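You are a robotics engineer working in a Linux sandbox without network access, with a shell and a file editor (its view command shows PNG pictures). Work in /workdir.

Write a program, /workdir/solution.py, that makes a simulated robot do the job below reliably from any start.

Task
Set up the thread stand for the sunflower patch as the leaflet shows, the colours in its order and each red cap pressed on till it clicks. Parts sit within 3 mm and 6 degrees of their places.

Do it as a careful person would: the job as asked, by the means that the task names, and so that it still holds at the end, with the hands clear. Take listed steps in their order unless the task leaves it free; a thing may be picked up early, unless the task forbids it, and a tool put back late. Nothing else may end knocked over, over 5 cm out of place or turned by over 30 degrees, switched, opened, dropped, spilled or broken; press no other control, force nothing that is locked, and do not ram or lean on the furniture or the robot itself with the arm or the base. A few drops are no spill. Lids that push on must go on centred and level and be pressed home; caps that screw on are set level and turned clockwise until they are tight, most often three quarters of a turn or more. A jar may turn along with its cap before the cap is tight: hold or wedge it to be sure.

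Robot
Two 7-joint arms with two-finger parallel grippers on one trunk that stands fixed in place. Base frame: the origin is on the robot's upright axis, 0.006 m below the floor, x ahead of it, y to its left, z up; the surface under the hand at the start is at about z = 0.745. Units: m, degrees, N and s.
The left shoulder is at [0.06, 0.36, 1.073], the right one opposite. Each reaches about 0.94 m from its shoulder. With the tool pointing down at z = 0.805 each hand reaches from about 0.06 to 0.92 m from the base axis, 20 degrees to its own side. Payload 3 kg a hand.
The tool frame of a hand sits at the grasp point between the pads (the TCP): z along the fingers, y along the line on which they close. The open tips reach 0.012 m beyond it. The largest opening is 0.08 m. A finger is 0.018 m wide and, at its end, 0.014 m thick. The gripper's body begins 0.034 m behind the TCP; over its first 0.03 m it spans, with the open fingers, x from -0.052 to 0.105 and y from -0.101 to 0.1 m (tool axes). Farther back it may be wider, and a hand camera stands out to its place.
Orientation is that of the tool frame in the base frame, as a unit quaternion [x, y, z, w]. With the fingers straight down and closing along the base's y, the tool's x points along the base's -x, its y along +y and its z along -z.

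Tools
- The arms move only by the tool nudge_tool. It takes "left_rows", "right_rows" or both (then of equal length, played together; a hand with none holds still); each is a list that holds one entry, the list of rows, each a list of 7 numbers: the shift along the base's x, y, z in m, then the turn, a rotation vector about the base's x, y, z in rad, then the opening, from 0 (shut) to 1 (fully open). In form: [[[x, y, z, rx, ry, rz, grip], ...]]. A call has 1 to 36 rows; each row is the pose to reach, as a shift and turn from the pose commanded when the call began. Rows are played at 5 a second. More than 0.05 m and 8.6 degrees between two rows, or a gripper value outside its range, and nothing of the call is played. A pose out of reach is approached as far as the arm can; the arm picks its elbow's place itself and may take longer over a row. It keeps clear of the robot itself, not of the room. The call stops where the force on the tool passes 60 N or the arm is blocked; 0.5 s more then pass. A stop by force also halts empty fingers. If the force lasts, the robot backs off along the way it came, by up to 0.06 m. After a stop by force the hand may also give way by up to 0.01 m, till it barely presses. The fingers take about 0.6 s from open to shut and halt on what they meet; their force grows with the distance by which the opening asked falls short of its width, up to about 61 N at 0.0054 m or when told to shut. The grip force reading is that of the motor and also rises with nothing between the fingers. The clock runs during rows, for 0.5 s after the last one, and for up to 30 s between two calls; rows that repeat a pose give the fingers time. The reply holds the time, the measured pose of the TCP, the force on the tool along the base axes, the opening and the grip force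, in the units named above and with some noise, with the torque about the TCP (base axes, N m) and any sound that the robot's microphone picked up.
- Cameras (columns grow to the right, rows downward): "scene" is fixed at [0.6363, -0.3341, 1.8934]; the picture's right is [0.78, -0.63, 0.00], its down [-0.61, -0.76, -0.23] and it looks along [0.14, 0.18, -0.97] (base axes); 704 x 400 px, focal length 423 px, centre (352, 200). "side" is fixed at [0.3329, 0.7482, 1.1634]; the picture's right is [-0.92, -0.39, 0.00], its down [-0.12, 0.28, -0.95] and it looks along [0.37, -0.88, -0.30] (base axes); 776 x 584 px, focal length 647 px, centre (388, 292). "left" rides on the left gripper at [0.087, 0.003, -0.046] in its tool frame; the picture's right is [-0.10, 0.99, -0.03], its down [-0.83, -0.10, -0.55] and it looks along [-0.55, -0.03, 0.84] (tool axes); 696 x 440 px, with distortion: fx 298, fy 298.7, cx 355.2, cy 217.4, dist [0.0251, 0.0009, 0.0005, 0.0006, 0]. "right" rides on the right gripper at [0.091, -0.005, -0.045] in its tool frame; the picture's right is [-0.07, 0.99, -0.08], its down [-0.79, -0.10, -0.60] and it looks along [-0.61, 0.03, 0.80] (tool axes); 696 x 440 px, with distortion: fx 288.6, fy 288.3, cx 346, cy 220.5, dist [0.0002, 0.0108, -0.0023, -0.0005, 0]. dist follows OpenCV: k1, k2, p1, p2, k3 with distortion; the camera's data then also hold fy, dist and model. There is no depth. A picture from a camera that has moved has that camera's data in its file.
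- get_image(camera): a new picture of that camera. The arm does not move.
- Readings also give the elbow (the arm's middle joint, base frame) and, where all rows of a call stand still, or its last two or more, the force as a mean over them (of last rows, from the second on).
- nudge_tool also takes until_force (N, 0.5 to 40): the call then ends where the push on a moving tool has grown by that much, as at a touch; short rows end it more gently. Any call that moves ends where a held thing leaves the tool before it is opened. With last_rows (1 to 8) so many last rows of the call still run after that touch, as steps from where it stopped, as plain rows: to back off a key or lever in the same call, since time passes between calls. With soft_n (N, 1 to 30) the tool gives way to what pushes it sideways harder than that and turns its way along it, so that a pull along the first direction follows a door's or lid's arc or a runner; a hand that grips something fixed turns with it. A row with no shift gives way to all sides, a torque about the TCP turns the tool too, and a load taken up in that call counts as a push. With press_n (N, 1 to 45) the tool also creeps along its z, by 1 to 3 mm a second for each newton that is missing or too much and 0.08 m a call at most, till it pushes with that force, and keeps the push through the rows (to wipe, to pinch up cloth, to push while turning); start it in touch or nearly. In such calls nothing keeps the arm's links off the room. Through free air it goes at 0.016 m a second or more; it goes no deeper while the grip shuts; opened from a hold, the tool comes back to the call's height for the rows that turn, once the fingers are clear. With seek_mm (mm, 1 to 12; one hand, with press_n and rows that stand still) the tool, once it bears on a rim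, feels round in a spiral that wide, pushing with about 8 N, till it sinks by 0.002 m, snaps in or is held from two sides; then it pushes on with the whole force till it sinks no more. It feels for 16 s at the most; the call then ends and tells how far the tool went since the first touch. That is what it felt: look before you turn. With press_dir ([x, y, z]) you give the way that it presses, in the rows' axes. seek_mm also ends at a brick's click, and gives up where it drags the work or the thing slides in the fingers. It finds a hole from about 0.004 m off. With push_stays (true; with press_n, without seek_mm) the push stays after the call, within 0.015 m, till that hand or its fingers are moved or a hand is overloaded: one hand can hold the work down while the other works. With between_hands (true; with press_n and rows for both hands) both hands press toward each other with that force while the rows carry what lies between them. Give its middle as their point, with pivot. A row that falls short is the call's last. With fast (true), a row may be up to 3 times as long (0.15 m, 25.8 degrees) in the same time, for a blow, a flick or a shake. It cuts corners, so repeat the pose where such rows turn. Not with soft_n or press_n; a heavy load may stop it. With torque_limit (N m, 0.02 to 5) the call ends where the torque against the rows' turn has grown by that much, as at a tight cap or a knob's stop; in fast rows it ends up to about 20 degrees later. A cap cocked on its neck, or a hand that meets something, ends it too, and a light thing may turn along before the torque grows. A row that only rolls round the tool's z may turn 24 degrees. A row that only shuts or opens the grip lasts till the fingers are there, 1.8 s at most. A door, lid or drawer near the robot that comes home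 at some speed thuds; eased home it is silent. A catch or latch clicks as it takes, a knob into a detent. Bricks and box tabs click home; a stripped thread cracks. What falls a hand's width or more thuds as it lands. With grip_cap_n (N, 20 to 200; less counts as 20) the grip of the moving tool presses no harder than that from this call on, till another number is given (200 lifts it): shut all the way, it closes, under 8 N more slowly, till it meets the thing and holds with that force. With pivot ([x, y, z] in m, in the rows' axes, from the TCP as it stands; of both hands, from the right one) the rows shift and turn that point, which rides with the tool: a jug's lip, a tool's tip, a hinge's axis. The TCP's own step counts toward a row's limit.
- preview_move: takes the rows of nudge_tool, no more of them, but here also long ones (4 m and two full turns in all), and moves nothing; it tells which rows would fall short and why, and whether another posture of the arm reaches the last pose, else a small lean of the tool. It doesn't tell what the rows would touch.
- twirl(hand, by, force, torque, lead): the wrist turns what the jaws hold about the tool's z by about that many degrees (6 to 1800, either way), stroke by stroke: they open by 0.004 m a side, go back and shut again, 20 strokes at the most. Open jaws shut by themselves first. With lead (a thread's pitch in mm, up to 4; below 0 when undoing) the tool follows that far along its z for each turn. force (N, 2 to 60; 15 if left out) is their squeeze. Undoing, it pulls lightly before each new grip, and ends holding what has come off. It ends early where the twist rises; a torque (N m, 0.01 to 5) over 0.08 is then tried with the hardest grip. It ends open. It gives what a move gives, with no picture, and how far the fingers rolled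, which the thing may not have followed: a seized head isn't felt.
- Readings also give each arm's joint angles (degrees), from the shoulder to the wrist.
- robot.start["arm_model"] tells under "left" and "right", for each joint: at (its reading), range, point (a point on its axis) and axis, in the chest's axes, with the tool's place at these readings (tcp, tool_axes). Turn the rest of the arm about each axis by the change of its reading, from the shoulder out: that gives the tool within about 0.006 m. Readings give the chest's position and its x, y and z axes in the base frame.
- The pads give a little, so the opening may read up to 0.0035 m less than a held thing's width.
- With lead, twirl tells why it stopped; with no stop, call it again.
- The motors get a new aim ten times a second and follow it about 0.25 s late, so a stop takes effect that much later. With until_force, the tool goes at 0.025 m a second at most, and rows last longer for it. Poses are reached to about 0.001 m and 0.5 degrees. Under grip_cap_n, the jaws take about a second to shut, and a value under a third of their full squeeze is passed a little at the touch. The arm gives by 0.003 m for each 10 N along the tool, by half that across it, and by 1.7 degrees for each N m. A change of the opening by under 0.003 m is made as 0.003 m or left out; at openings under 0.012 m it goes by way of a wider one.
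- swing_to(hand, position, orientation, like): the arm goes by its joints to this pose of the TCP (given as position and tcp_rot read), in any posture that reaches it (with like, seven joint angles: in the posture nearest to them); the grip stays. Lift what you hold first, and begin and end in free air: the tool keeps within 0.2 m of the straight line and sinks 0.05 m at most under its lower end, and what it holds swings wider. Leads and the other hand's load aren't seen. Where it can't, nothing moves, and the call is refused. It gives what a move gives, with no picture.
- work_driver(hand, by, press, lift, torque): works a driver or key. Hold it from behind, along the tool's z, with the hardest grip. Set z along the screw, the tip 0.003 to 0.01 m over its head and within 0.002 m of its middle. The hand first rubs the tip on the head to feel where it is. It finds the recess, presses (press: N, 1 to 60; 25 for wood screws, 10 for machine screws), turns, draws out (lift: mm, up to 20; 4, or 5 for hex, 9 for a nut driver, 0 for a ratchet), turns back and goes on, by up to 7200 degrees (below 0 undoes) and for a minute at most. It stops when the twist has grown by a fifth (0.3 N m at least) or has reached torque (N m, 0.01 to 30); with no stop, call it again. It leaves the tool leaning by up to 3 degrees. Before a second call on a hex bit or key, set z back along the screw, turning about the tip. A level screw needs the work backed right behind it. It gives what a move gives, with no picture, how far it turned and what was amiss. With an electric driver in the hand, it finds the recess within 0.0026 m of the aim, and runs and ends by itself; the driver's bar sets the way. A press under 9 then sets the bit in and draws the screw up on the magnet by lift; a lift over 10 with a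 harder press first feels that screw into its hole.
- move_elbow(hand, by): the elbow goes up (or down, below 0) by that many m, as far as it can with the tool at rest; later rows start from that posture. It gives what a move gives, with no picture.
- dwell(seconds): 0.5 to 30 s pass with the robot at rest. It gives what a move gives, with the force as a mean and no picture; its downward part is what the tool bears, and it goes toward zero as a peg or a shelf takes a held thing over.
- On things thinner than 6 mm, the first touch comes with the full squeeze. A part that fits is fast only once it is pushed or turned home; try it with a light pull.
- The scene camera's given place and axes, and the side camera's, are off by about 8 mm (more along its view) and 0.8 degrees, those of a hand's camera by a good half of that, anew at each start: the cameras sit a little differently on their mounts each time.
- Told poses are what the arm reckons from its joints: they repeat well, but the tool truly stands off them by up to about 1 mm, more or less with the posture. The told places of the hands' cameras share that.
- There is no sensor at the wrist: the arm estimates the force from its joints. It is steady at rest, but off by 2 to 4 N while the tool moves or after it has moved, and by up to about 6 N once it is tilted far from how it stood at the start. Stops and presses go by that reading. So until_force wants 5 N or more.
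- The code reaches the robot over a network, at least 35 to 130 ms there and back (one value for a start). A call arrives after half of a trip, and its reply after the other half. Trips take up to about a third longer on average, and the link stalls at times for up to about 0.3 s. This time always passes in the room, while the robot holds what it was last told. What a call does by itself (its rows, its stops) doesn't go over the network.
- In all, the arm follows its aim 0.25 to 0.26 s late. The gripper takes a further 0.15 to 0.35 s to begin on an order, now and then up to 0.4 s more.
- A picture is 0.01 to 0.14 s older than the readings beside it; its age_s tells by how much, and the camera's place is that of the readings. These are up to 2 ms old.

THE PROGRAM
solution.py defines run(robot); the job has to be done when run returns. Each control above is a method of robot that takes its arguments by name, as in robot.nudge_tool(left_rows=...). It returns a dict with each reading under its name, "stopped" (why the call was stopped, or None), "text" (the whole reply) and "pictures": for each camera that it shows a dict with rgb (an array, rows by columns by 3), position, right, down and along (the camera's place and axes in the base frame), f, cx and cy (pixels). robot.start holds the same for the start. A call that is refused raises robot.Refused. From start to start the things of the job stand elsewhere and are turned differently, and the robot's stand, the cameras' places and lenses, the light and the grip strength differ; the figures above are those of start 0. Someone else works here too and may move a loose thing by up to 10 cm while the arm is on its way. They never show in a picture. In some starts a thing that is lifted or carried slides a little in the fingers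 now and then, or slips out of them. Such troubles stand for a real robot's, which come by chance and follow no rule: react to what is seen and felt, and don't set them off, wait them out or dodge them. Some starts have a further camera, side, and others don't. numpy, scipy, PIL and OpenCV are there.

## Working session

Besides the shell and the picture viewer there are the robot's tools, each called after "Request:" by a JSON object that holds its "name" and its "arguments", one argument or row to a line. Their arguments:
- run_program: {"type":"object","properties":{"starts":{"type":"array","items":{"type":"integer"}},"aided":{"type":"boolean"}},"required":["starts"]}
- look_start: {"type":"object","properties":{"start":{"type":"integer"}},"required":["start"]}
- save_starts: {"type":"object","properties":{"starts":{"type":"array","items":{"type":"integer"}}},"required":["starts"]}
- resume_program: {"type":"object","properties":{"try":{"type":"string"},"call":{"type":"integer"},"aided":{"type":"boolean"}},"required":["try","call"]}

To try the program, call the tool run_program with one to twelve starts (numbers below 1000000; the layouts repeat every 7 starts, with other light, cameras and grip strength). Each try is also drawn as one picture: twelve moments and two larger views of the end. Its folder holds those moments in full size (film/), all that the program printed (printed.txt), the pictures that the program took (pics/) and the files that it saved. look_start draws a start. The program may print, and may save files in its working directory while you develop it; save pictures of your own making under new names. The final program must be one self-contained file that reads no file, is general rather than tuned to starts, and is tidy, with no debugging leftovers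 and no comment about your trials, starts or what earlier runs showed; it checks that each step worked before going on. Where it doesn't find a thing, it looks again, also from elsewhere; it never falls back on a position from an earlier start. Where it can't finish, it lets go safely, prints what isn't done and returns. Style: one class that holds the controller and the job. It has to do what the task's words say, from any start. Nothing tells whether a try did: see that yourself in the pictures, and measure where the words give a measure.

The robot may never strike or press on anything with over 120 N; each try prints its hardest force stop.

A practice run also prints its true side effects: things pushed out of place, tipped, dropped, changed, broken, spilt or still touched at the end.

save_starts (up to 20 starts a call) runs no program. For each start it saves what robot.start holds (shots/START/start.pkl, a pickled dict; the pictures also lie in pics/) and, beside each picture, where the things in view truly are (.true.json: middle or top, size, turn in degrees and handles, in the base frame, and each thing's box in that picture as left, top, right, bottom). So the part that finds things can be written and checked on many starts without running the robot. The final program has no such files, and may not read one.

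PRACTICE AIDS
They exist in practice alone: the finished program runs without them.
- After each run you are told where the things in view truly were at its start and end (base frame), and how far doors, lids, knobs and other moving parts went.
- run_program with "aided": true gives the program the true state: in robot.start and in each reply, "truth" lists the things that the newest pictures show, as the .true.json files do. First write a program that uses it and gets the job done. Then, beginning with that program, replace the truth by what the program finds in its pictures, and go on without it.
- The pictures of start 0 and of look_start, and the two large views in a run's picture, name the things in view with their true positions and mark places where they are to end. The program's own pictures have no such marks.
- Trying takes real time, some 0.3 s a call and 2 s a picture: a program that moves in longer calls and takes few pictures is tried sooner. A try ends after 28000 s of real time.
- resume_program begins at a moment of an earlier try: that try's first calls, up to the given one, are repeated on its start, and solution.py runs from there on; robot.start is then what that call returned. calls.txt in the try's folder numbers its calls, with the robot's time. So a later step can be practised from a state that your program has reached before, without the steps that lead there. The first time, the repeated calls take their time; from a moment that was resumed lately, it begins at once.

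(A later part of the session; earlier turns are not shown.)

```bash
cd /workdir && cat src/55_plan* src/58_track*
```

```text
    # ------------------------------------------------------------ planning

    def best_pose(self, arm, hold, p, R, opening, rise, fall=0.0, margin=0.0):
        """Cost, pose and early release of the best way to have a held thing at a place.

        rise: the way in and out; fall: how far it may slide home alone; margin: more room to keep.
        """
        poses = hand_poses(arm, hold, p, R)
        costs = strain(arm, np.vstack([poses, shifted(poses, rise * UP)])).reshape(2, -1).max(0)
        costs += abs(poses[:, 3] - bearing(p - arm.points[0]) - 20 * arm.side) / 250
        costs[(abs(poses[:, 4] - 20) > 40) | (abs(poses[:, 5]) > 12)] = np.inf
        obstacles = surface(*self.others(hold.thing))
        obstacles = obstacles[span(obstacles, p) < 0.4]
        best = np.inf, None, 0.0
        for i in np.argsort(costs):
            for early in np.arange(0, fall + 1e-6, 4 * MM):
                if costs[i] + 15 * early >= best[0]:
                    break
                room = clearance(arm, shifted(poses[i:i + 1], early * UP), opening, obstacles, self.table)[0]
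                cost = costs[i] + 15 * early + crowding(room - margin)
                if cost < best[0]:
                    best = cost, poses[i], early
        return best

    def pick_pose(self, arm, hold, p, R):
        return self.best_pose(arm, hold, p, R, hold.width + 2 * PICK_GAP, HOVER, margin=hold.thing.snags * SNAG_MARGIN)

    def place_pose(self, arm, hold, place):
        """Cost, pose, early release and the thing's tilt. A bar out of reach goes on a little tilted."""
        fall = {"seat": place.depth - 0.02, "reel": 0.012}.get(hold.thing.kind, 0) if place.depth else 0
        away = np.sign(place.carrier.R[0, 1])
        options = []
        for tilt in (0, 2, 4, 6, 9) if hold.thing.kind == "bar" and place.depth else (0,):
            R = turn([np.radians(away * tilt), 0, 0])
            cost, pose, early = self.best_pose(arm, hold, spot(place.carrier, *place.at), place.carrier.R @ R,
                                               hold.width + 2 * RELEASE_GAP, place.depth + 0.03, fall)
            options.append(SimpleNamespace(cost=cost + tilt / 3, pose=pose, early=early, tilt=R))
        return min(options, key=lambda option: option.cost)

    def plan(self, thing, place, standing=None):
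        """The arm, hold and pose with which to take an upright thing so as to bring it to a place, or None."""
        standing, best, limit = standing or thing, None, np.inf
        for (hold, cost), arm in itertools.product(holds(thing), self.arms):
            cost += 0.25 * (arm is not self.working)
            if cost < limit:
                pick_cost, pose, _ = self.pick_pose(arm, hold, standing.p, standing.R)
                cost += pick_cost
            if cost < limit:
                cost += self.place_pose(arm, hold, place).cost
            if cost < limit:
                limit = cost
                best = SimpleNamespace(arm=arm, hold=hold, pose=pose, opening=hold.width + 2 * PICK_GAP, place=place)
        return best

    def occupant(self, place):
        return next((t for t in self.things if t.place and t.place.carrier is place.carrier
                     and t.place.at == place.at), None)

    def table_spots(self):
        """Points spread over that part of the table where the kit stood."""
        return np.array([(x, y, self.table) for x in np.arange(0.5, 0.9, 0.03) for y in np.arange(-0.45, 0.46, 0.03)
                         if depth_in(self.work_area, (x, y)) > 0])

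    def stopovers(self, thing):
        """Places where a thing may be set down for a while, the best for both arms first."""
        if thing.kind == "mast":
            return self.free_places("mast")
        obstacles = surface(*self.others(thing))
        options = []
        for p, yaw in itertools.product(self.table_spots(), (90, 60, 120) if thing.kind == "bar" else (0,)):
            ground = altered(thing, p=p, R=yawed(yaw), kind="table")
            length = np.linspace(-1, 1, 7) * KIT.bar_x if thing.kind == "bar" else [0]
            room = min(span(obstacles, spot(ground, x)).min() for x in length)
            if room > 0.045:
                options.append((span(p, TABLE_MIDDLE) - 2 * min(room, 0.1), ground))
        return [SimpleNamespace(carrier=ground, at=(0, 0, 0), depth=0)
                for _, ground in sorted(options, key=lambda option: option[0])[:24:2]]

    def plan_stopover(self, thing, place):
        """The first leg of a way on which the thing is set down once and taken anew, or None."""
        for stop in self.stopovers(thing):
            there = altered(thing, p=spot(stop.carrier, *stop.at), R=stop.carrier.R)
            first = self.plan(thing, place, there) and self.plan(thing, stop)
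            if first:
                return first
        return None

    def plan_rescue(self, thing, place):
        """Like plan, for a fallen thing: the hold may also be one to pass it on or to lay it elsewhere."""
        obstacles = surface(*self.others(thing))
        near = KDTree(obstacles)
        grips = [grip for grip in fallen_grips(thing, self.table)
                 if not grip.swung or near.query(surface(grip.swung))[0].min() > 8 * MM]
        options = []
        for arm in self.arms:
            poses = wound(arm, [grip.pose for grip in grips])
            costs = np.maximum(strain(arm, poses), strain(arm, shifted(poses, HOVER * UP)))
            for grip, pose, cost in zip(grips, poses, costs):
                if cost < np.inf:
                    room = clearance(arm, pose[None], grip.opening, obstacles, self.table, tight=True)[0]
                    cost += grip.cost + 2 * crowding(room - thing.snags * SNAG_MARGIN)
                if cost < np.inf:
                    options.append(altered(grip, cost=cost, arm=arm, pose=pose, place=place))
        plans = []
        for plan in sorted(options, key=lambda option: option.cost)[:40]:
            onward = self.place_pose(plan.arm, plan.hold, place).cost
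            if onward > 2:
                onward = min([onward, 10] + [2 + second.cost for second in second_holds(plan.hold)[:1]])
            plans.append(altered(plan, cost=plan.cost + onward))
            if sum(plan.cost < 10 for plan in plans) == 10:
                break
        return min(plans, key=lambda plan: plan.cost, default=None)

    def plan_drag(self, part):
        """The arm, pose and way with which fingertips can draw a part out of a tight spot; or None."""
        def effort(arm, poses):
            costs = np.maximum(strain(arm, poses), strain(arm, shifted(poses, HOVER * UP)))
            reached = costs < np.inf
            costs[reached] += crowding(clearance(arm, poses[reached], 0, obstacles, self.table, tight=True))
            return costs

        obstacles = surface(*self.others(part))
        options = []
        for arm in self.arms:
            poses = wound(arm, drag_poses(part))
            options += [(cost, arm, pose) for cost, pose in zip(effort(arm, poses), poses) if cost < np.inf]
        options.sort(key=lambda option: option[0])
        for way, (_, arm, pose) in itertools.product(drag_ways(part, self.others(part), self.work_area), options[:12]):
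            if effort(arm, np.array(line(pose, shifted(pose, way), 0.015))).max() < np.inf:
                return SimpleNamespace(arm=arm, pose=pose, way=way)
        return None

    def plan_meeting(self, giver, place):
        """The poses in which the hands meet, each from its own side, and the taker's hold; or None."""
        def effort(arm, poses):
            costs = np.full(len(poses), np.inf)
            inward = (attitude(poses)[:, 1, 2] * arm.side < -0.35) & (abs(poses[:, 5]) < 55) & (abs(poses[:, 4]) < 95)
            costs[inward] = np.maximum(strain(arm, poses[inward]), strain(arm, backed(poses[inward], 2 * HOVER)))
            return 2 * costs + (poses[:, 4:] ** 2).sum(1) / 90 ** 2

        taker, seconds, onward = self.partner(giver), second_holds(giver.held), {}
        for second in seconds:
            if id(second.hold) not in onward:
                onward[id(second.hold)] = min(self.place_pose(taker, second.hold, place).cost, 3)
            second.cost += onward[id(second.hold)]
        obstacles = surface(*self.others())
        for height in (0.2, 0.27, 0.34):
            angles = itertools.product(range(0, 360, 15), range(-75, 76, 15), range(-45, 46, 15))
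            giving = wound(giver, [(0.62, 0, self.table + height, *turned) for turned in angles])
            costs = effort(giver, giving)
            giving, costs = giving[costs < 2], costs[costs < 2]
            options = []
            for second in sorted(seconds, key=lambda second: second.cost)[:12]:
                taking = wound(taker, pose_of(giving[:, :3] + attitude(giving) @ second.p, attitude(giving) @ second.R))
                options += [SimpleNamespace(cost=cost, giving=a, taking=b, hold=second.hold) for cost, a, b
                            in zip(second.cost + costs + effort(taker, taking), giving, taking) if cost < np.inf]
            for meeting in sorted(options, key=lambda option: option.cost)[:30]:
                if all(clearance(arm, pose[None], FULL_OPENING, obstacles, self.table, load_boxes(arm.held))[0] > 0.03
                       for arm, pose in ((giver, meeting.giving), (taker, meeting.taking))):
                    return altered(meeting, thing=carried(giver.held, meeting.giving[:3], attitude(meeting.giving)))
        return None

    # ------------------------------------------------------------ keeping track of things

    def riders(self, carrier):
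        return [part for part in self.things if part.place and part.place.carrier is carrier]

    def update(self, thing, seen):
        """Takes over where a thing was seen on the ground plan; what sits on it goes along."""
        change, thing.faint = seen.R @ thing.R.T, False
        thing.p, thing.R = flat(seen.p) + thing.p * UP, yawed(bearing(change[:, 0])) @ thing.R
        for part in self.riders(thing):
            part.p, part.R = spot(thing, *part.place.at), yawed(bearing(change[:, 0])) @ part.R

    def measure(self, shot, thing):
        riders = self.riders(thing)
        return remeasure(shot, assembly(thing, riders), self.others(thing, *riders) + self.loads())

    def all_in_place(self, shot, wanted):
        """Measures the things around a wanted one, and searches for those that have gone; tells if none has."""
        gone = []
        for thing in self.others():
            if not thing.place and thing.kind != "leaflet" and span(surface(thing), wanted.p).min() < 0.2:
                seen = self.measure(shot, thing)
                if thing is wanted or seen.support < 0.65: self.note("measure", thing.kind, (seen.p - thing.p) / MM, seen.support, seen.share)
                if seen.share > 0.5 or thing is wanted:
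                    if seen.there and (thing is wanted or thing.kind in PARTS):
                        self.update(thing, seen)
                    elif not seen.there and (seen.support < 0.4 or thing is wanted):
                        gone.append(thing)
        for thing in gone:
            self.find_again(thing)
        return not gone

    def free_places(self, kind):
        carriers = [self.stand] + (self.all_of("block") if kind == "mast" else [])
        return [place for carrier in carriers for place in places_on(carrier, kind) if not self.occupant(place)]

    def claim_places(self):
        """Gives each part that was taken for loose the free place that it sits in, if any."""
        for part in self.others():
            for place in self.free_places(part.kind) if part.kind in PARTS and not part.place else []:
                if lean(part) < 8 and np.linalg.norm(spot(place.carrier, *place.at) - part.p) < 6 * MM:
                    part.place = place

    def sightings(self, shots, thing, others, least):
        """Where the pictures show a thing of this kind that is not accounted for, the likeliest first."""
        if thing.kind in PARTS:
            guessed = [altered(thing, p=spot(place.carrier, *place.at), R=place.carrier.R)
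                       for place in self.free_places(thing.kind)]
            guessed = [leaning(shots, guess, others) if thing.kind == "mast" else guess for guess in guessed]
        else:
            guessed = [pushed_aside(shots, assembly(thing, self.riders(thing)), others)]
        if thing.kind == "mast":
            upright = standing_masts(shots, thing, others, self.table)
        else:
            upright = detect(shots, thing.kind, self.table, self.size, others)
        for seen in guessed + sorted(upright, key=lambda seen: span(seen.p, thing.p) - seen.support):
            if attested(shots, seen, others):
                yield right_way_up(shots, seen, others)
        if thing.kind in PARTS:
            fallen = find_fallen(shots, thing, others, self.table, guessed)
            yield from (seen for seen in fallen if seen.evidence > least)

    def recognise(self, shots, thing, least=0.33):
        """A missing thing as the pictures show it, or None. least: the evidence needed if it has fallen over."""
        others = self.others(thing, *self.riders(thing))
        for seen in self.sightings(shots, thing, others, least) if shots else []:
            shares = thread_shares(shots, seen, others) if thing.kind == "reel" else None
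            self.note("candidate", seen.p, lean(seen), getattr(seen, "evidence", None))
            if shares is None or could_be(shares, thing.colour):
                return seen
        return None

    def search(self, thing):
        """Looks for a thing where it was last, then all over the table. Weak evidence has to bear a closer look."""
        targets = [np.array([x, y, 0]) for x in (0.6, 0.87) for y in (-0.5, -0.17, 0.17, 0.5)]
        targets = [thing.p] + sorted(targets, key=lambda target: span(target, thing.p))
        visited, views = [], []
        while targets:
            visited.append(flat(targets.pop(0)) + self.table * UP)
            views.append(self.look_around(visited[-1], 0.3))
            seen = self.recognise(views[-1], thing)
            if seen and span(seen.p, visited).min() < 0.13:
                return seen
            if seen:
                targets.insert(0, surface(seen).mean(0))
        glimpses = filter(None, (self.recognise(shots, thing, 0.15) for shots in views))
        for glimpse in sorted(glimpses, key=lambda seen: -seen.evidence):
            target = surface(glimpse).mean(0)
            seen = self.recognise(self.look_around(target, 0.24), thing, 0.18)
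            if seen and np.linalg.norm(surface(seen).mean(0) - target) < 0.02:
                return seen
        return None

    def find_again(self, thing):
        """Finds a thing that was moved or has fallen, and takes over where it is now."""
        thing.place, thing.presses = None, 0
        seen = self.search(thing)
        if seen is None:
            self.things = [other for other in self.things if other is not thing]
            if thing.kind != "reel" or thing.colour in self.order:
                raise RuntimeError(f"a {thing.kind} was lost and not found again")
            return
        self.note("found again", thing.kind, thing.p, seen.p, lean(seen))
        stayed = span(seen.p, thing.p) < 3 * MM
        if thing.kind in PARTS:
            thing.p, thing.R = seen.p, seen.R
        else:
            self.update(thing, seen)
        self.claim_places()
        thing.faint = stayed  # it only shows badly from some side: less evidence will do for the next look

    def search_hold(self, arm, shots):
        """Finds how a thing has slid in the fingers; the first picture is that of the hand that holds it.

        How far a mast has slid along itself hardly shows: that is left to touch.
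        """
        tool, thing = shots[0], self.in_hand(arm)
        guessed = []
        for tip in np.arange(-30, 31, 1 if thing.kind in RODS else 3):
            R = turn(np.radians(tip) * tool.R[:, 1])
            for lift in (0, -0.02) if thing.kind == "reel" else (0,):
                guess = altered(thing, p=tool.p + R @ (thing.p + lift * thing.R[:, 2] - tool.p), R=R @ thing.R)
                axes = pad_axes(guess, tool.R).T[:1 if thing.kind == "mast" else 3:2]
                guessed.append(slide(shots, guess, [], 0.014, axes))
        fitted = [fit_held(shots, guess) for guess in [thing] + sorted(guessed, key=lambda guess: -guess.score)[:5]]
        seen = max(fitted, key=lambda seen: seen.evidence + 0.04 * (seen is fitted[0]))
        self.note("hold", thing.kind, (middle(seen) - middle(thing)) / MM, np.degrees(Rotation.from_matrix(seen.R @ thing.R.T).as_rotvec() @ tool.R), fitted[0].evidence, seen.evidence, seen.support)
        arm.held = reseated(arm.held, seen, tool.p, tool.R)

    def measure_hold(self, arm, shot, in_doubt):
        """Finds how the held thing sits in the fingers. In doubt, the other hand looks from the side."""
        thing = self.in_hand(arm)
        seen = fit_held([shot], thing)
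        self.note("own", thing.kind, (middle(seen) - middle(thing)) / MM, seen.support)
        if in_doubt or seen.support < 0.65 or thing.kind == "mast":  # its own hand sees a mast end on
            across = shot.R[:, 1] * np.sign(shot.R[1, 1] * arm.side)
            side = self.look_at(middle(thing), 0.3, across - 0.3 * UP, [self.partner(arm)])
            self.park(self.partner(arm))
            if side:
                return self.search_hold(arm, [self.look(arm), side])
        arm.held = reseated(arm.held, seen, shot.p, shot.R)
```

```bash
cd /workdir && cat src/60_handle* src/90_run*
```

```text
    # ------------------------------------------------------------ taking and putting

    def rise(self, arm, by):
        self.glide(arm, shifted(arm.aim, by * UP), 0.012)

    def press_down(self, arm, force, rows, **options):
        self.play(arm, [arm.aim] * rows, press_n=force, press_dir=[0, 0, -1], **options)

    def still_holding(self, arm):
        """Tells whether the thing is in the fingers; if it has slipped out, it is searched for."""
        if arm.held and self.width(arm) < 0.4 * arm.held.width:
            thing = arm.held.thing
            self.note("LOST", thing.kind, self.measured(arm))
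            thing.p = flat(self.in_hand(arm).p) + self.table * UP
            arm.held, arm.opening = None, FULL_OPENING
            self.rise(arm, 0.05)
            self.find_again(thing)
        elif arm.held and arm.held.thing.kind == "mast" and self.width(arm) < 0.8 * arm.held.width:
            axis, pin = arm.held.R[:, 2], (KIT.mast_h + 2) * MM * self.size  # it hangs by its pin
            arm.held = altered(arm.held, p=arm.held.p - axis * (arm.held.p @ axis + pin), width=self.width(arm))
        return arm.held is not None

    def grip(self, arm, hold, poses):
        """Feels along the poses to a thing and closes the fingers; tells whether they hold it."""
        opening = arm.opening
        self.play(arm, poses, until_force=9)
        if np.linalg.norm((self.measured(arm) - poses[-1])[:3]) < 3.5 * MM:
            self.set_fingers(arm, 0, grip_cap_n=60 if hold.thing.kind in RODS else 40)
            now = self.measured(arm)
            self.note("gripped", hold.thing.kind, self.width(arm) / MM, hold.width / MM, (now - poses[-1])[:3] / MM)
            if 0.7 < self.width(arm) / hold.width < 1.15:
                arm.held = reseated(hold, carried(hold, poses[-1][:3], attitude(poses[-1])), now[:3], attitude(now))
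                arm.held.p[1] = hold.p[1]
                return True
            self.set_fingers(arm, opening)
        return False

    def take(self, plan):
        """Takes a thing up; tells whether it is in the hand."""
        arm, thing = plan.arm, plan.hold.thing
        arm.opening, before = plan.opening, altered(thing)
        self.travel(arm, shifted(plan.pose, HOVER * UP))
        if not self.all_in_place(self.look(arm), thing.place.carrier if thing.place else thing):
            return False
        pose = moved_with(plan.pose, before, thing)
        above = shifted(pose, (HOVER - 0.01) * UP)
        if not self.grip(arm, plan.hold, line(arm.aim, above, 5 * MM) + line(above, pose, 5 * MM)):
            thing.snags += 1
            self.rise(arm, HOVER)
            self.find_again(thing)
            return False
        way_out = (thing.place.depth + 0.02) * thing.R[:, 2] if thing.place else 0.02 * UP
        thing.place, thing.snags = None, 0
        self.glide(arm, shifted(arm.aim, way_out), 6 * MM)
        return self.still_holding(arm)

    def let_go(self, arm):
        self.set_fingers(arm, max(arm.held.width, self.width(arm)) + 2 * RELEASE_GAP)
        arm.held = None

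    def hand_over(self, giver, place):
        """Passes the held thing to the other hand, which takes it by its top; tells whether that worked."""
        taker = self.partner(giver)
        for _ in range(4):
            meeting = self.still_holding(giver) and self.plan_meeting(giver, place)
            if not meeting:
                break
            self.note("meeting", meeting.cost, meeting.giving, meeting.taking)
            taker.opening = meeting.hold.width + 2 * PICK_GAP
            if not (self.travel(giver, meeting.giving) and self.travel(taker, backed(meeting.taking, 2 * HOVER))):
                continue
            self.search_hold(giver, [self.look(giver), self.look(taker)])
            pose = moved_with(meeting.taking, meeting.thing, self.in_hand(giver))
            if np.linalg.norm((pose - meeting.taking)[:3]) > 4 * MM or abs(pose - meeting.taking)[3:].max() > 5:
                continue
            self.glide(taker, backed(pose, 0.045))
            if self.grip(taker, meeting.hold, line(taker.aim, pose, 4 * MM)):
                self.let_go(giver)
                self.glide(giver, backed(giver.aim, 2 * HOVER), 0.012)
                return True
            self.glide(taker, backed(taker.aim, 2 * HOVER), 0.012)
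        return False

    def view_over(self, arm, place, pose):
        """The pose for looking at a place, above the one that has the held thing in it. The bar is held aside."""
        view = shifted(pose, (place.depth + sag(arm.held.thing) + 0.02) * UP)
        if arm.held.thing.kind != "bar" or not place.depth:
            return view
        stand = assembly(self.stand, self.riders(self.stand))
        for back in np.arange(0.08, 0.21, 0.02):
            pose = shifted(view, 0.04 * yawed(view[3])[:, 0] - back * self.stand.R[:, 1] + 0.01 * UP)
            p, R = pose[:3], attitude(pose)
            camera = altered(arm.camera, eye=p + R @ arm.camera_p, axes=R @ arm.camera_R)
            if visible_outline(camera, stand, [carried(arm.held, p, R)]).share > 0.3:
                break
        return pose

    def aim_at(self, arm, place, in_doubt):
        """Brings the held thing over its place and measures both in one picture. Gives the way in, or None."""
        for _ in range(4):
            way = self.place_pose(arm, arm.held, place) if self.still_holding(arm) else None
            if way is None or way.pose is None:
                break
            self.travel(arm, self.view_over(arm, place, way.pose))
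            if not self.still_holding(arm):
                break
            shot, carrier = self.look(arm), place.carrier
            if place.depth:
                carrier = self.measure(shot, place.carrier)
                self.note("measure", carrier.kind, (carrier.p - place.carrier.p) / MM, carrier.support, carrier.share)
                if not carrier.there:
                    self.find_again(place.carrier)
                    continue
                self.update(place.carrier, carrier)
            self.measure_hold(arm, shot, in_doubt)
            pose = nearest_pose(arm.held, spot(carrier, *place.at), carrier.R @ way.tilt, way.pose)
            if np.linalg.norm(pose[:3] - way.pose[:3]) < 4 * MM and abs(pose - way.pose)[3:].max() < 3:
                return altered(way, pose=pose)
        return None

    def lower(self, arm, place, way, seek):
        """Lowers the held thing into its place, or onto the table; tells whether it got there.

        Where it sticks, it pushes; if it still bears on the rim, it feels for the way in, up to 'seek' mm round.
        """
        def at(height):
            return shifted(way.pose, height * UP)

        def height():
            return self.measured(arm)[2] - way.pose[2]

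        above, entered = at(place.depth + 4 * MM), at(max(place.depth - 7 * MM, 0))
        end, enough = at(-4 * MM), 0.01
        if place.depth:
            end = at(way.early or -MM)
            enough = max(way.early + 4.5 * MM, place.depth - SAFELY_IN[arm.held.thing.kind] * MM)
        self.glide(arm, at(max(height() - 2 * MM, place.depth + 0.01)), 0.015)
        if self.still_holding(arm):
            self.play(arm, line(arm.aim, above, 4 * MM) + line(above, entered, 1.5 * MM) + line(entered, end, 3.5 * MM),
                      until_force=9)
        touch = height()
        self.note("down", (height() - way.early) / MM, "of", place.depth / MM, "early", way.early / MM, (self.measured(arm) - way.pose)[:2] / MM)
        if self.still_holding(arm) and place.depth and enough < touch < place.depth + sag(arm.held.thing) + 3 * MM:
            self.press_down(arm, 10, 5)
            self.note("pushed", height() / MM)
            if height() > touch - 3 * MM:
                self.press_down(arm, 10, 5, seek_mm=seek)
            elif height() > enough:
                self.glide(arm, shifted(arm.aim, (end - arm.aim)[:3] * UP), 3.5 * MM, until_force=9)
            self.note("sought", height() / MM, (self.measured(arm) - way.pose)[:2] / MM)
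            sunk = max(touch - place.depth, 0)  # by so much at least it has slid down in the fingers
            enough += sunk
            arm.held = altered(arm.held, p=arm.held.p - sunk * arm.held.R[:, 2] * (arm.held.thing.kind == "mast"))
            if way.early and height() < way.early:
                self.rise(arm, way.early - height())
        return self.still_holding(arm) and height() < enough

    def sits_home(self, shots, thing):
        """Whether the pictures show a thing where it is believed to be; None if they don't show the place."""
        seen = fit(shots, thing, self.others(thing), (1, 1, 5, 1, 1, 0, 0))
        self.note("placed", thing.kind, (seen.p - thing.p) / MM, lean(seen), seen.support, seen.share)
        return None if seen.share < 0.2 else bool(seen.support > 0.45 and np.linalg.norm(seen.p - thing.p) < 6 * MM)

    def put(self, arm, place):
        """Puts the held thing in a place; tells whether the hand is empty.

        Every other try aims at the rim, whose touch tells how low the thing hangs.
        """
        thing = arm.held.thing
        for misses, aside in enumerate((0, 2.5, 0, -2.5, 0)):
            way = self.aim_at(arm, place, misses > 0)
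            if way is None:
                break
            way.pose = shifted(way.pose, aside * MM * attitude(way.pose)[:, 1])
            clicks = self.clicks
            if self.lower(arm, place, way, 4 + misses):
                self.let_go(arm)
                self.rise(arm, 0.05)
                thing.p, thing.R = spot(place.carrier, *place.at), place.carrier.R
                thing.place, thing.clicked = place if place.depth else None, self.clicks > clicks
                if self.sits_home([self.look(arm)], thing) is False:
                    self.find_again(thing)
            if arm.held is None:
                break
            self.rise(arm, max(way.pose[2] + place.depth - arm.aim[2], 0) + 0.02)
        return arm.held is None

    def lay_down(self, arm):
        """Lowers the held thing, as near level as it hangs, onto a free spot of the table and lets go."""
        thing = levelled(self.in_hand(arm))
        foot = flat(middle(thing)) + surface(thing)[:, 2].min() * UP
        level = nearest_pose(arm.held, thing.p, thing.R, arm.aim)
        poses = shifted(level, self.table_spots() - foot)
        poses = poses[np.maximum(strain(arm, poses), strain(arm, shifted(poses, HOVER * UP))) < np.inf]
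        room = clearance(arm, poses, FULL_OPENING, self.obstacles(arm), self.table - 0.05, load_boxes(arm.held))
        pose = poses[np.argmin(span(poses[:, :3], TABLE_MIDDLE) - 20 * room)] if len(poses) else arm.aim
        self.travel(arm, shifted(pose, 0.04 * UP))
        height = surface(self.in_hand(arm))[:, 2].min() - self.table
        self.glide(arm, shifted(arm.aim, -(height + 0.03) * UP), 4 * MM, until_force=8)
        arm.held.thing.p, arm.held.thing.R = self.in_hand(arm).p, self.in_hand(arm).R
        self.note("laid down", thing.kind, arm.aim)
        self.let_go(arm)
        self.rise(arm, HOVER)

    def deliver(self, arm, place):
        """Gets the held thing to a place or a stopover, through the other hand if need be; else onto the table."""
        thing = arm.held.thing
        for may_pass in (True, False):
            if self.put(arm, place) or any(self.put(arm, stop) for stop in self.stopovers(thing)):
                return
            if may_pass and self.hand_over(arm, place):
                arm = self.partner(arm)
            elif arm.held:
                self.lay_down(arm)
                return self.find_again(thing)
            else:
                return

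    def drag(self, part):
        """Presses on a part with the shut fingertips and draws it into the open; tells whether that could be tried."""
        plan = self.plan_drag(part)
        if plan is None:
            return False
        arm = plan.arm
        arm.opening, part.snags = 0, 0
        self.note("drag", part.kind, arm.hand, plan.pose, plan.way)
        if self.travel(arm, shifted(plan.pose, 0.02 * UP)):
            if not self.glide(arm, shifted(plan.pose, -8 * MM * UP), 3 * MM, until_force=6):
                stroke = list(np.linspace(arm.aim, shifted(arm.aim, plan.way), 30))
                self.play(arm, [arm.aim] * 6 + stroke, press_n=8, press_dir=[0, 0, -1])
        self.rise(arm, HOVER)
        self.find_again(part)
        return True

    def press_cap(self, cap):
        """Presses on a cap with the shut fingertips, ever harder, till it clicks."""
        options = []
        for arm, pitch in itertools.product(self.arms, (10, 20, 28, 35)):
            edge = attitude([0, 0, 0, 0, pitch, 0]) @ FINGERTIP_EDGE
            hold = hold_at(cap, KIT.cap_h * MM * cap.size * UP - edge, pitch)
            cost, pose, _ = self.best_pose(arm, hold, cap.p, cap.R, 0, HOVER)
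            options.append((cost + (arm is not self.working) + abs(pitch - arm.aim[4]) / 100, arm, pose))
        _, arm, pose = min(options, key=lambda option: option[0])
        if pose is None or not self.travel(arm, shifted(pose, 0.025 * UP)):
            return
        clicks = self.clicks
        self.set_fingers(arm, 0)
        if not self.glide(arm, shifted(pose, -8 * MM * UP), 3 * MM, until_force=6):
            for force in (13, 20, 26, 32, 38, 45):
                if self.clicks == clicks:
                    self.press_down(arm, force, 6)
            for _ in range(4):  # press_n ends at 45 N, and the force may read some newtons too high
                if self.clicks == clicks and self.readings[arm.hand + "_contact_force"][2] < 52:
                    self.play(arm, [shifted(arm.aim, -1.5 * MM * UP)] * 3)
                    arm.aim = self.measured(arm)
            self.press_down(arm, 5, 7)
        cap.clicked = self.clicks > clicks
        self.note("pressed", cap.clicked, (self.measured(arm) - pose)[:3] / MM)
        self.rise(arm, 0.05)

    # ------------------------------------------------------------ the job

    def wanted(self, kind):
        """The places on the stand for a kind of part, in the order to fill them, each with the parts that suit it."""
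        places = places_on(self.stand, kind)
        if kind == "mast":  # the far socket first: the near one may serve to pass a mast to the other hand
            places.sort(key=lambda place: -span(spot(self.stand, *place.at), self.block.p))
        return [(place, [t for t in self.all_of(kind) if kind != "reel" or t.colour == colour])
                for place, colour in zip(places, self.order)]

    def mounted(self, kind):
        return [part for place, parts in self.wanted(kind) for part in parts if part is self.occupant(place)]

    def first_plan(self, parts, place):
        """The plan to take one of the parts for a place, by the simplest means that will do; or None."""
        for planner, part in itertools.product((self.plan, self.plan_stopover, self.plan_rescue), parts):
            plan = (lean(part) < 8 or planner == self.plan_rescue) and planner(part, place)
            if plan:
                self.note("plan", part.kind, place.at[0], plan.arm.hand, getattr(plan, 'cost', 0), plan.pose, "" if plan.place is place else "STOPOVER")
                return plan
        return None

    def fill_next(self, kind):
        """Goes for the first free place that a part can be had for; tells if there is one. Fallen parts come first."""
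        done = set()
        for place, parts in self.wanted(kind):
            if self.occupant(place):
                done |= {id(part) for part in parts if part is self.occupant(place)}
                continue
            parts = sorted((part for part in parts if id(part) not in done),
                           key=lambda part: (bool(part.place) and part.place.carrier is self.stand, -part.p[1]))
            fallen = [part for part in parts if not part.place and (lean(part) > 8 or part.p[2] > self.table + 5 * MM)]
            for choice in (fallen, parts):
                plan = self.first_plan(choice, place)
                if plan and self.take(plan):
                    self.deliver(plan.arm, plan.place)
                if plan or any(self.drag(part) for part in choice if not part.place):
                    return True
        return False

    def inspect(self, parts):
        """Looks at the stand, and searches for those parts that are not in their places on it; tells if all are."""
        shots, unproven = [], list(parts)
        for sideways in (0, 0.6, -0.6):
            direction = self.stand.R @ [sideways, 1, -1]
            shot = unproven and self.look_at(self.stand.p + 0.05 * UP, 0.3, direction, unlike=shots)
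            if shot:
                if not self.all_in_place(shot, self.stand):
                    return False
                shots.append(shot)
                unproven = [part for part in unproven if not self.sits_home([shot], part)]
        gone = [part for part in unproven if self.sits_home(shots, part) is False]
        for part in gone:
            self.find_again(part)
        return not gone

    def do_step(self, kind):
        """Does one step of the leaflet: gets all parts of a kind into their places, and caps pressed home."""
        count = len(self.wanted(kind))
        for _ in range(4 * count + 9):
            loose = [cap for cap in self.mounted("cap") if not cap.clicked and cap.presses < 3]
            if loose:
                if loose[0].presses == 0 or self.inspect(loose):
                    loose[0].presses += 1
                    self.press_cap(loose[0])
            elif len(self.mounted(kind)) < count:
                if not self.fill_next(kind):
                    break
            elif self.inspect(self.mounted(kind)):
                return
        raise RuntimeError(f"a {kind} could not be brought into its place")

    def report(self, steps_left):
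        silent = [str(number) for number, place in enumerate(places_on(self.stand, "cap") if self.stand else [], 1)
                  if self.occupant(place) and not self.occupant(place).clicked]
        if steps_left:
            print("Not done: the steps for", ", ".join(steps_left))
        if silent:
            print("No click was heard from the cap on spindle", ", ".join(silent))
        if not steps_left and not silent:
            print("The thread stand is set up:", ", ".join(self.order))

    def run(self):
        steps_left = list(PARTS)
        try:
            shots = self.survey()
            self.name_reels(shots)
            self.order = self.read_leaflet(shots)
            while steps_left:
                self.do_step(steps_left[0])
                steps_left.pop(0)
        except (RuntimeError, ValueError, self.robot.Refused) as problem:
            print("Stopped:", problem)
        self.report(steps_left)
        for arm in self.arms:
            if arm.held:
                self.lay_down(arm)
        for arm in self.arms:
            self.park(arm)


def run(robot):
    ThreadStandJob(robot).run()
```

View /workdir/v/a.jpg

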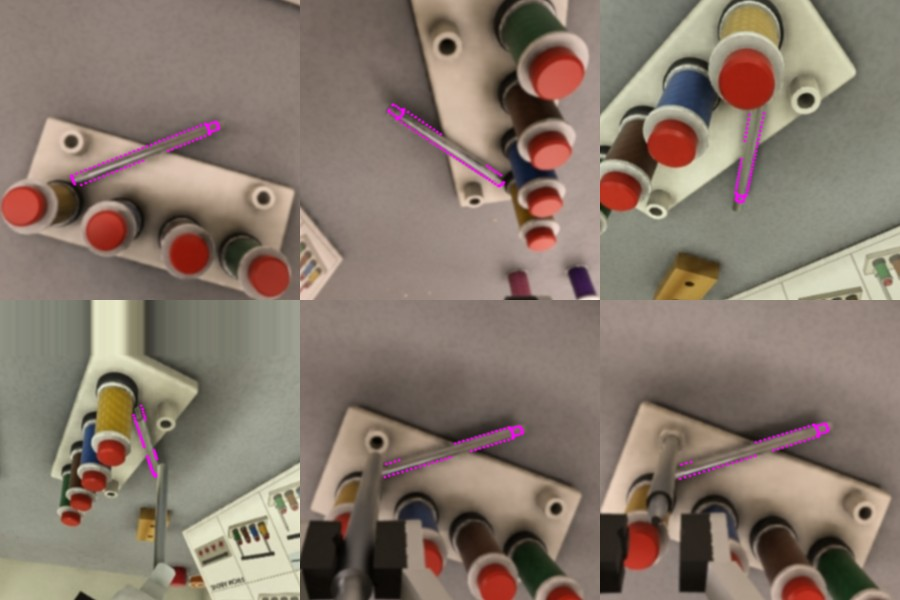

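```bash
cd /workdir && cat dev/at.py dev/resume.py dev/tail.py; sed -n 296,332p src/40_arm.py; grep -n "" runs/032_start69/log.txt | tail -40 | cut -c1-200
```

```text
import sys; sys.path.insert(0,'/workdir/dev')
from lib import *
_R={}
def at(run,*ns):
    """job with the state of the last picture, and the shots"""
    R=_R.setdefault(run,None) or recs(run); _R[run]=R
    G=[r for r in R if r.n in ns]; job=ThreadStandJob.__new__(ThreadStandJob); vars(job).update(G[-1].state)
    job.note=lambda *w:print('   ',*w)
    return job,[g.shot for g in G]
def poser(job,shots):
    job.in_hand=lambda arm: carried(arm.held,arm.aim[:3],attitude(arm.aim))
# resume.py RUN N [extra.py]: builds solution.py with the job's state as of the last picture up to call N
import sys,pickle,subprocess,glob
from types import SimpleNamespace
N=int(sys.argv[2]); B=[b for b in pickle.load(open(f'/workdir/runs/{sys.argv[1]}/recs.pkl','rb')) if pickle.loads(b)['n']<=N]
print('state of call',pickle.loads(B[-1])['n'])
open('/tmp/state.py','w').write(f'\n_N={N}\n_STATE={B[-1]!r}\n')
subprocess.run(['/workdir/build.sh','/tmp/state.py']+sys.argv[3:])


# ---- development hooks
import pickle as _pk, time as _tm, traceback as _tb, copy as _cp
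np.set_printoptions(suppress=True,linewidth=250,precision=4)
def _fmt(w):
    if isinstance(w,(float,np.floating)): return '%.4f'%w
    return str(w).replace('np.float64','').replace('array','')
class _Spy:
    def __init__(s,r,log): s._r=r; s._log=log; s.start=r.start; s.Refused=r.Refused; s.n=0
    def __getattr__(s,name):
        def f(**k):
            s.n+=1
            try: rep=getattr(s._r,name)(**k)
            except s._r.Refused as e:
                s._log('  #%d %s REFUSED %s'%(s.n,name,e)); raise
            if name!='get_image':
                h=k.get('hand') or ('left' if 'left_rows' in k else 'right')
                extra=[l for l in rep['text'].split('\n') if not l.startswith(('left_','right_','chest','time_s')) and 'joints allow' not in l and 'so far' not in l]
                rows=k.get(h+'_rows',[[[0]*7]])[0]
                s._log('  #%d %s %s t=%s n=%d d=%s %s -> %s F%s w%s/%s q%s %s %s'%(s.n,name[:5],h[0],rep.get('time_s'),len(rows),np.round(np.array(rows[-1][:3])*1000,1),{a:b for a,b in k.items() if 'rows' not in a} or '',rep.get(h+'_position'),rep.get(h+'_contact_force'),rep.get(h+'_gripper_width'),rep.get(h+'_grasp_force'),[int(q) for q in rep.get(h+'_joint angles',[])],rep['stopped'] or '',extra or ''))
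            s.truth=rep.get('truth')
            return rep
        return f
def run(robot):
    fh=open('log.txt','w'); recs=[]; t0=_tm.process_time()
    def log(*w): fh.write(' '.join(_fmt(x) for x in w)+'\n'); fh.flush()
    spy=_Spy(robot,log)
    class Dev(ThreadStandJob):
        def note(self,*w): log('[%d]'%(_tm.process_time()-t0),*w)
        def travel(self,arm,goal):
            todo=globals().get('_DROP',{}).get(arm.held and arm.held.thing.kind)
            if todo and span(arm.aim,goal)>0.08:
                f=todo.pop(0)
                if f is not None:
                    self.park(self.partner(arm)); P=self.route(arm,arm.aim,goal,0.025)
                    k=next(i for i,p in enumerate(P) if span(p,arm.aim)>=f*span(goal,arm.aim))
                    self.play(arm,P[:k+1]); log('FORCED DROP',arm.aim); arm.opening=self.width(arm)+0.004
                    self.play(arm,P[k+1:k+5]+[P[min(k+4,len(P)-1)]]*3); self.set_fingers(arm,0); self.readings.update(self.robot.dwell(seconds=2)); return False
            return super().travel(arm,goal)
        def look(self,arm):
            s=super().look(arm)
            state={k:v for k,v in vars(self).items() if k not in('robot','readings','wanted')}
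            for a in self.arms: a.camera.rgb=np.zeros(a.camera.rgb.shape[:2]+(0,))
            recs.append(_pk.dumps(dict(n=spy.n,shot=altered(s,rgb=None),state=state,truth=spy.truth)))
            log('  #%d look %s'%(spy.n,arm.hand)); return s
    try:
        if '_STATE' in globals():
            spy.n=_N+2; spy.start=dict(robot.start); spy.start['pictures']={h:robot.get_image(camera=h)['pictures'][h] for h in SIDE}
        job=Dev(spy)
        if '_STATE' in globals():
            vars(job).update(_pk.loads(_STATE)['state'])
            job.block=job.all_of('block')[0]
            for t in job.things: t.shape=SHAPES[t.kind]; t.faint=getattr(t,'faint',False); t.snags=getattr(t,'snags',0)
            for a in job.arms: a.aim=job.measured(a); a.free_moves=0; a.camera=make_shot(spy.start['pictures'][a.hand])
        if '_experiment' in globals(): _experiment(job)
        elif '_STATE' in globals():
            for kind in PARTS:
                if len(job.mounted(kind))<len(job.wanted(kind)):
                    for a in job.arms:
                        if a.held: job.deliver(a,next(p for p,parts in job.wanted(kind) if not job.occupant(p) and any(t is a.held.thing for t in parts)))
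                    job.do_step(kind)
                    if globals().get('_UNTIL',kind)==kind: break
        else: job.run()
    except Exception:
        log(_tb.format_exc()); print(_tb.format_exc()[-300:])
    _pk.dump(recs,open('recs.pkl','wb')); log('cpu',_tm.process_time()-t0)
    """The ways along which a part can slide to more room or into reach, but not out of an area; the best first."""
    inner, obstacles = core(part), surface(*others)
    low, tall = (KDTree(flat(obstacles[obstacles[:, 2] > inner[:, 2].min() + height])) for height in (2 * MM, 0.035))

    def merit(way):
        points = inner + way
        room = np.minimum(low.query(flat(points))[0], 0.04) + 0.5 * np.minimum(tall.query(flat(points))[0], 0.13)
        return (room - 0.3 * np.maximum(span(points, TABLE_MIDDLE), 0.1)).mean() - 0.03 * span(way, 0)

    def free(way):  # it finds its own way round what it only grazes
        stays = depth_in(area, middle(part) + way) > min(depth_in(area, middle(part)), 0) - 0.02
        return stays and not inside(inner + way, others, 0).any()

    headings = bearing(part.R[:, 2]) + np.arange(0, 360, 180 if can_roll(part) else 15)
    lengths = np.arange(0.01, 0.21 if part.kind in RODS else 0.11, 0.01)
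    ways = [way for heading in headings for way in itertools.takewhile(free, np.outer(lengths, yawed(heading)[:, 0]))]
    return sorted((way for way in ways if merit(way) > merit(0 * way)), key=merit, reverse=True)


def second_holds(first):
    """The holds by which the other hand can take a held part: cost, hold, and its place in the first tool's frame."""
    origin, axes = np.zeros(3), np.eye(3)
    thing = carried(first, origin, axes)
    first_hand = surface(hand_at(origin, axes, first.width))
    first_hand = first_hand[np.linalg.norm(first_hand, axis=1) < 0.2]
    ways_up = [thing, flipped(thing)] if thing.kind in REVERSIBLE else [thing]
    options = []
    for (hold, cost), way_up in itertools.product(holds(first.thing), ways_up):
        tools = [way_up.R @ yawed(spin) @ hold.R.T for spin in range(0, 360, 180 if thing.kind == "bar" else 15)]
        frames = [(way_up.p - R @ hold.p, R) for R in tools if R[2, 2] < 0.3]
        room = np.minimum(*(hand_room(frames, hold.width + gap, first_hand) for gap in (0, 2 * PICK_GAP)))
        costs = cost + crowding(room)
        options += [SimpleNamespace(cost=c, hold=hold, p=p, R=R) for c, (p, R) in zip(costs, frames) if c < np.inf]
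    return sorted(options, key=lambda option: option.cost)


def hand_poses(arm, hold, p, R):
476:[101] candidate [0.7814 0.0334 0.7705] 91.9751 0.2604
477:[105] candidate [ 0.8361 -0.1009  0.7662] 85.8506 0.1755
478:  #316 nudge l t=818.8 n=14 d=[-94.3 -93.4  85.1]  -> [0.45, 0.4794, 1.049] F[-1.5, -0.7, -1.1] w0.0/30.5 q[-13, -26, -1, 151, -10, 48, -128]  
479:  #317 nudge r t=822.9 n=17 d=[ 265.6  431.7 -136.9]  -> [0.7157, -0.0481, 0.912] F[-0.3, -0.9, 2.2] w0.0799/0.0 q[20, 33, 2, 108, -34, 3, -145]  
480:  #318 look right
481:  #319 nudge r t=829.1 n=27 d=[ 80.7 -34.3  19.7]  -> [0.7968, -0.0823, 0.9316] F[0.3, -0.6, 0.5] w0.0799/0.0 q[24, 46, -7, 72, 19, 51, -51]  
482:  #320 look right
483:  #321 nudge r t=833.2 n=16 d=[-346.5 -397.6  117.2]  -> [0.4494, -0.4801, 1.0488] F[0.0, 1.8, 0.5] w0.0799/0.0 q[9, -28, -23, 150, -23, 51, -118]  
484:  #322 nudge l t=837.2 n=17 d=[ 323.1 -468.  -115. ]  -> [0.773, 0.0117, 0.9338] F[-0.1, -0.5, -1.1] w0.0/29.8 q[14, 47, 14, 71, -2, 49, -35]  
485:  #323 look left
486:[135] candidate [0.7791 0.0371 0.772 ] 95.7740 0.2685
487:[135] found again mast [ 0.8265 -0.0449  0.7488] [0.7791 0.0371 0.772 ] 95.7740
488:[136] plan mast -92.0000 right 0 [  0.861   -0.3127   0.878  -20.1066  28.      -0.    ] 
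489:  #324 nudge l t=846.8 n=17 d=[-323.1  468.2  115. ]  -> [0.4497, 0.4796, 1.0488] F[0.1, 0.0, -0.1] w0.0/30.4 q[-14, -26, 0, 151, -9, 48, -128]  
490:  #325 nudge r t=850.9 n=14 d=[ 411.1  167.3 -110.8]  -> [0.861, -0.3126, 0.9377] F[1.3, -0.5, 0.0] w0.0208/0.0 q[13, 43, -11, 83, -9, 28, -145]  
491:  #326 look right
492:[137] measure block [-0.3426  0.2498 -0.0178] 0.8963 0.9507
493:[137] measure mast [ 3.3811 -0.0822 -0.033 ] 0.5165 0.5567
494:  #327 nudge r t=854.3 n=13 d=[ -0.2   0.2 -60. ] {'until_force': 9} -> [0.8608, -0.3125, 0.8779] F[-1.4, -0.3, 1.8] w0.0208/0.2 q[12, 49, -10, 82, -10, 23, -144]  
495:  #328 nudge r t=855.5 n=2 d=[0. 0. 0.] {'grip_cap_n': 60} -> [0.8608, -0.3125, 0.8779] F[-1.4, -0.3, 1.8] w0.0116/39.0 q[12, 49, -10, 82, -10, 23, -144]  
496:[137] gripped mast 11.6000 11.0155 [ 0.039  -0.0861 -0.0673]
497:  #329 nudge r t=857.5 n=7 d=[ 0.  0. 39.]  -> [0.861, -0.313, 0.9166] F[0.9, -1.4, -1.3] w0.0116/39.4 q[12, 45, -10, 83, -10, 26, -144]  
498:  #330 nudge r t=863.0 n=23 d=[-49.2 351.3  41.4]  -> [0.8116, 0.0389, 0.9588] F[-0.4, 0.7, 0.5] w0.0116/39.4 q[30, 52, -2, 63, -15, 39, -144]  
499:  #331 look right
500:[137] measure stand [0.5269 0.498  0.721 ] 0.8947 0.6421
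501:[137] own mast [ 0.0899 -0.2524 -0.0017] 0.7164
502:  #332 nudge l t=866.9 n=15 d=[ 317.9 -258.8    3.1]  -> [0.7679, 0.2206, 1.0522] F[-1.8, 1.0, 0.9] w0.0/30.1 q[-4, 28, 8, 89, 47, 60, -100]  
503:  #333 look left
504:  #334 nudge l t=870.6 n=15 d=[-317.9  259.    -3.1]  -> [0.4496, 0.4801, 1.0488] F[0.1, -0.2, -1.1] w0.0/30.2 q[-15, -26, 0, 151, -9, 48, -129]  
505:  #335 look right
506:[137] hold mast [ 0.2701 -0.1413 -0.0024] [-0.0899 -0.0272 -0.0483] 0.2859 0.2859 0.7414
507:  #336 nudge r t=871.8 n=1 d=[ 0.6  0.6 -2. ]  -> [0.8125, 0.0393, 0.9566] F[1.0, 0.6, 0.2] w0.0116/39.3 q[30, 53, -1, 62, -15, 39, -145]  
508:  #337 nudge r t=877.2 n=24 d=[ -0.    0.  -69.3] {'until_force': 9} -> [0.8124, 0.0396, 0.8876] F[-0.6, 0.1, 2.8] w0.0116/39.0 q[31, 59, -4, 62, -14, 34, -144]  
509:[137] down -0.4968 of 20.8914 early 0.0000 [0.1655 0.2607]
510:  #338 nudge r t=878.6 n=2 d=[0. 0. 0.]  -> [0.8121, 0.0395, 0.8874] F[0.0, -0.9, 0.7] w0.0175/0.2 q[31, 59, -4, 62, -14, 34, -144]  
511:  #339 nudge r t=880.4 n=5 d=[ 0.  0. 50.]  -> [0.8125, 0.0394, 0.9374] F[0.5, 1.5, 0.1] w0.0175/0.1 q[31, 54, -3, 62, -14, 38, -145]  
512:  #340 look right
513:[137] placed mast [ 0.1169 -0.3045  1.5114] 0.3754 0.6400 0.8061
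514:  #341 nudge r t=887.2 n=19 d=[-362.3 -519.4  111.6]  -> [0.4494, -0.4805, 1.0488] F[1.8, -0.5, -1.1] w0.0175/0.1 q[13, -29, -27, 150, -26, 52, -116]  
515:cpu 140.1465
```

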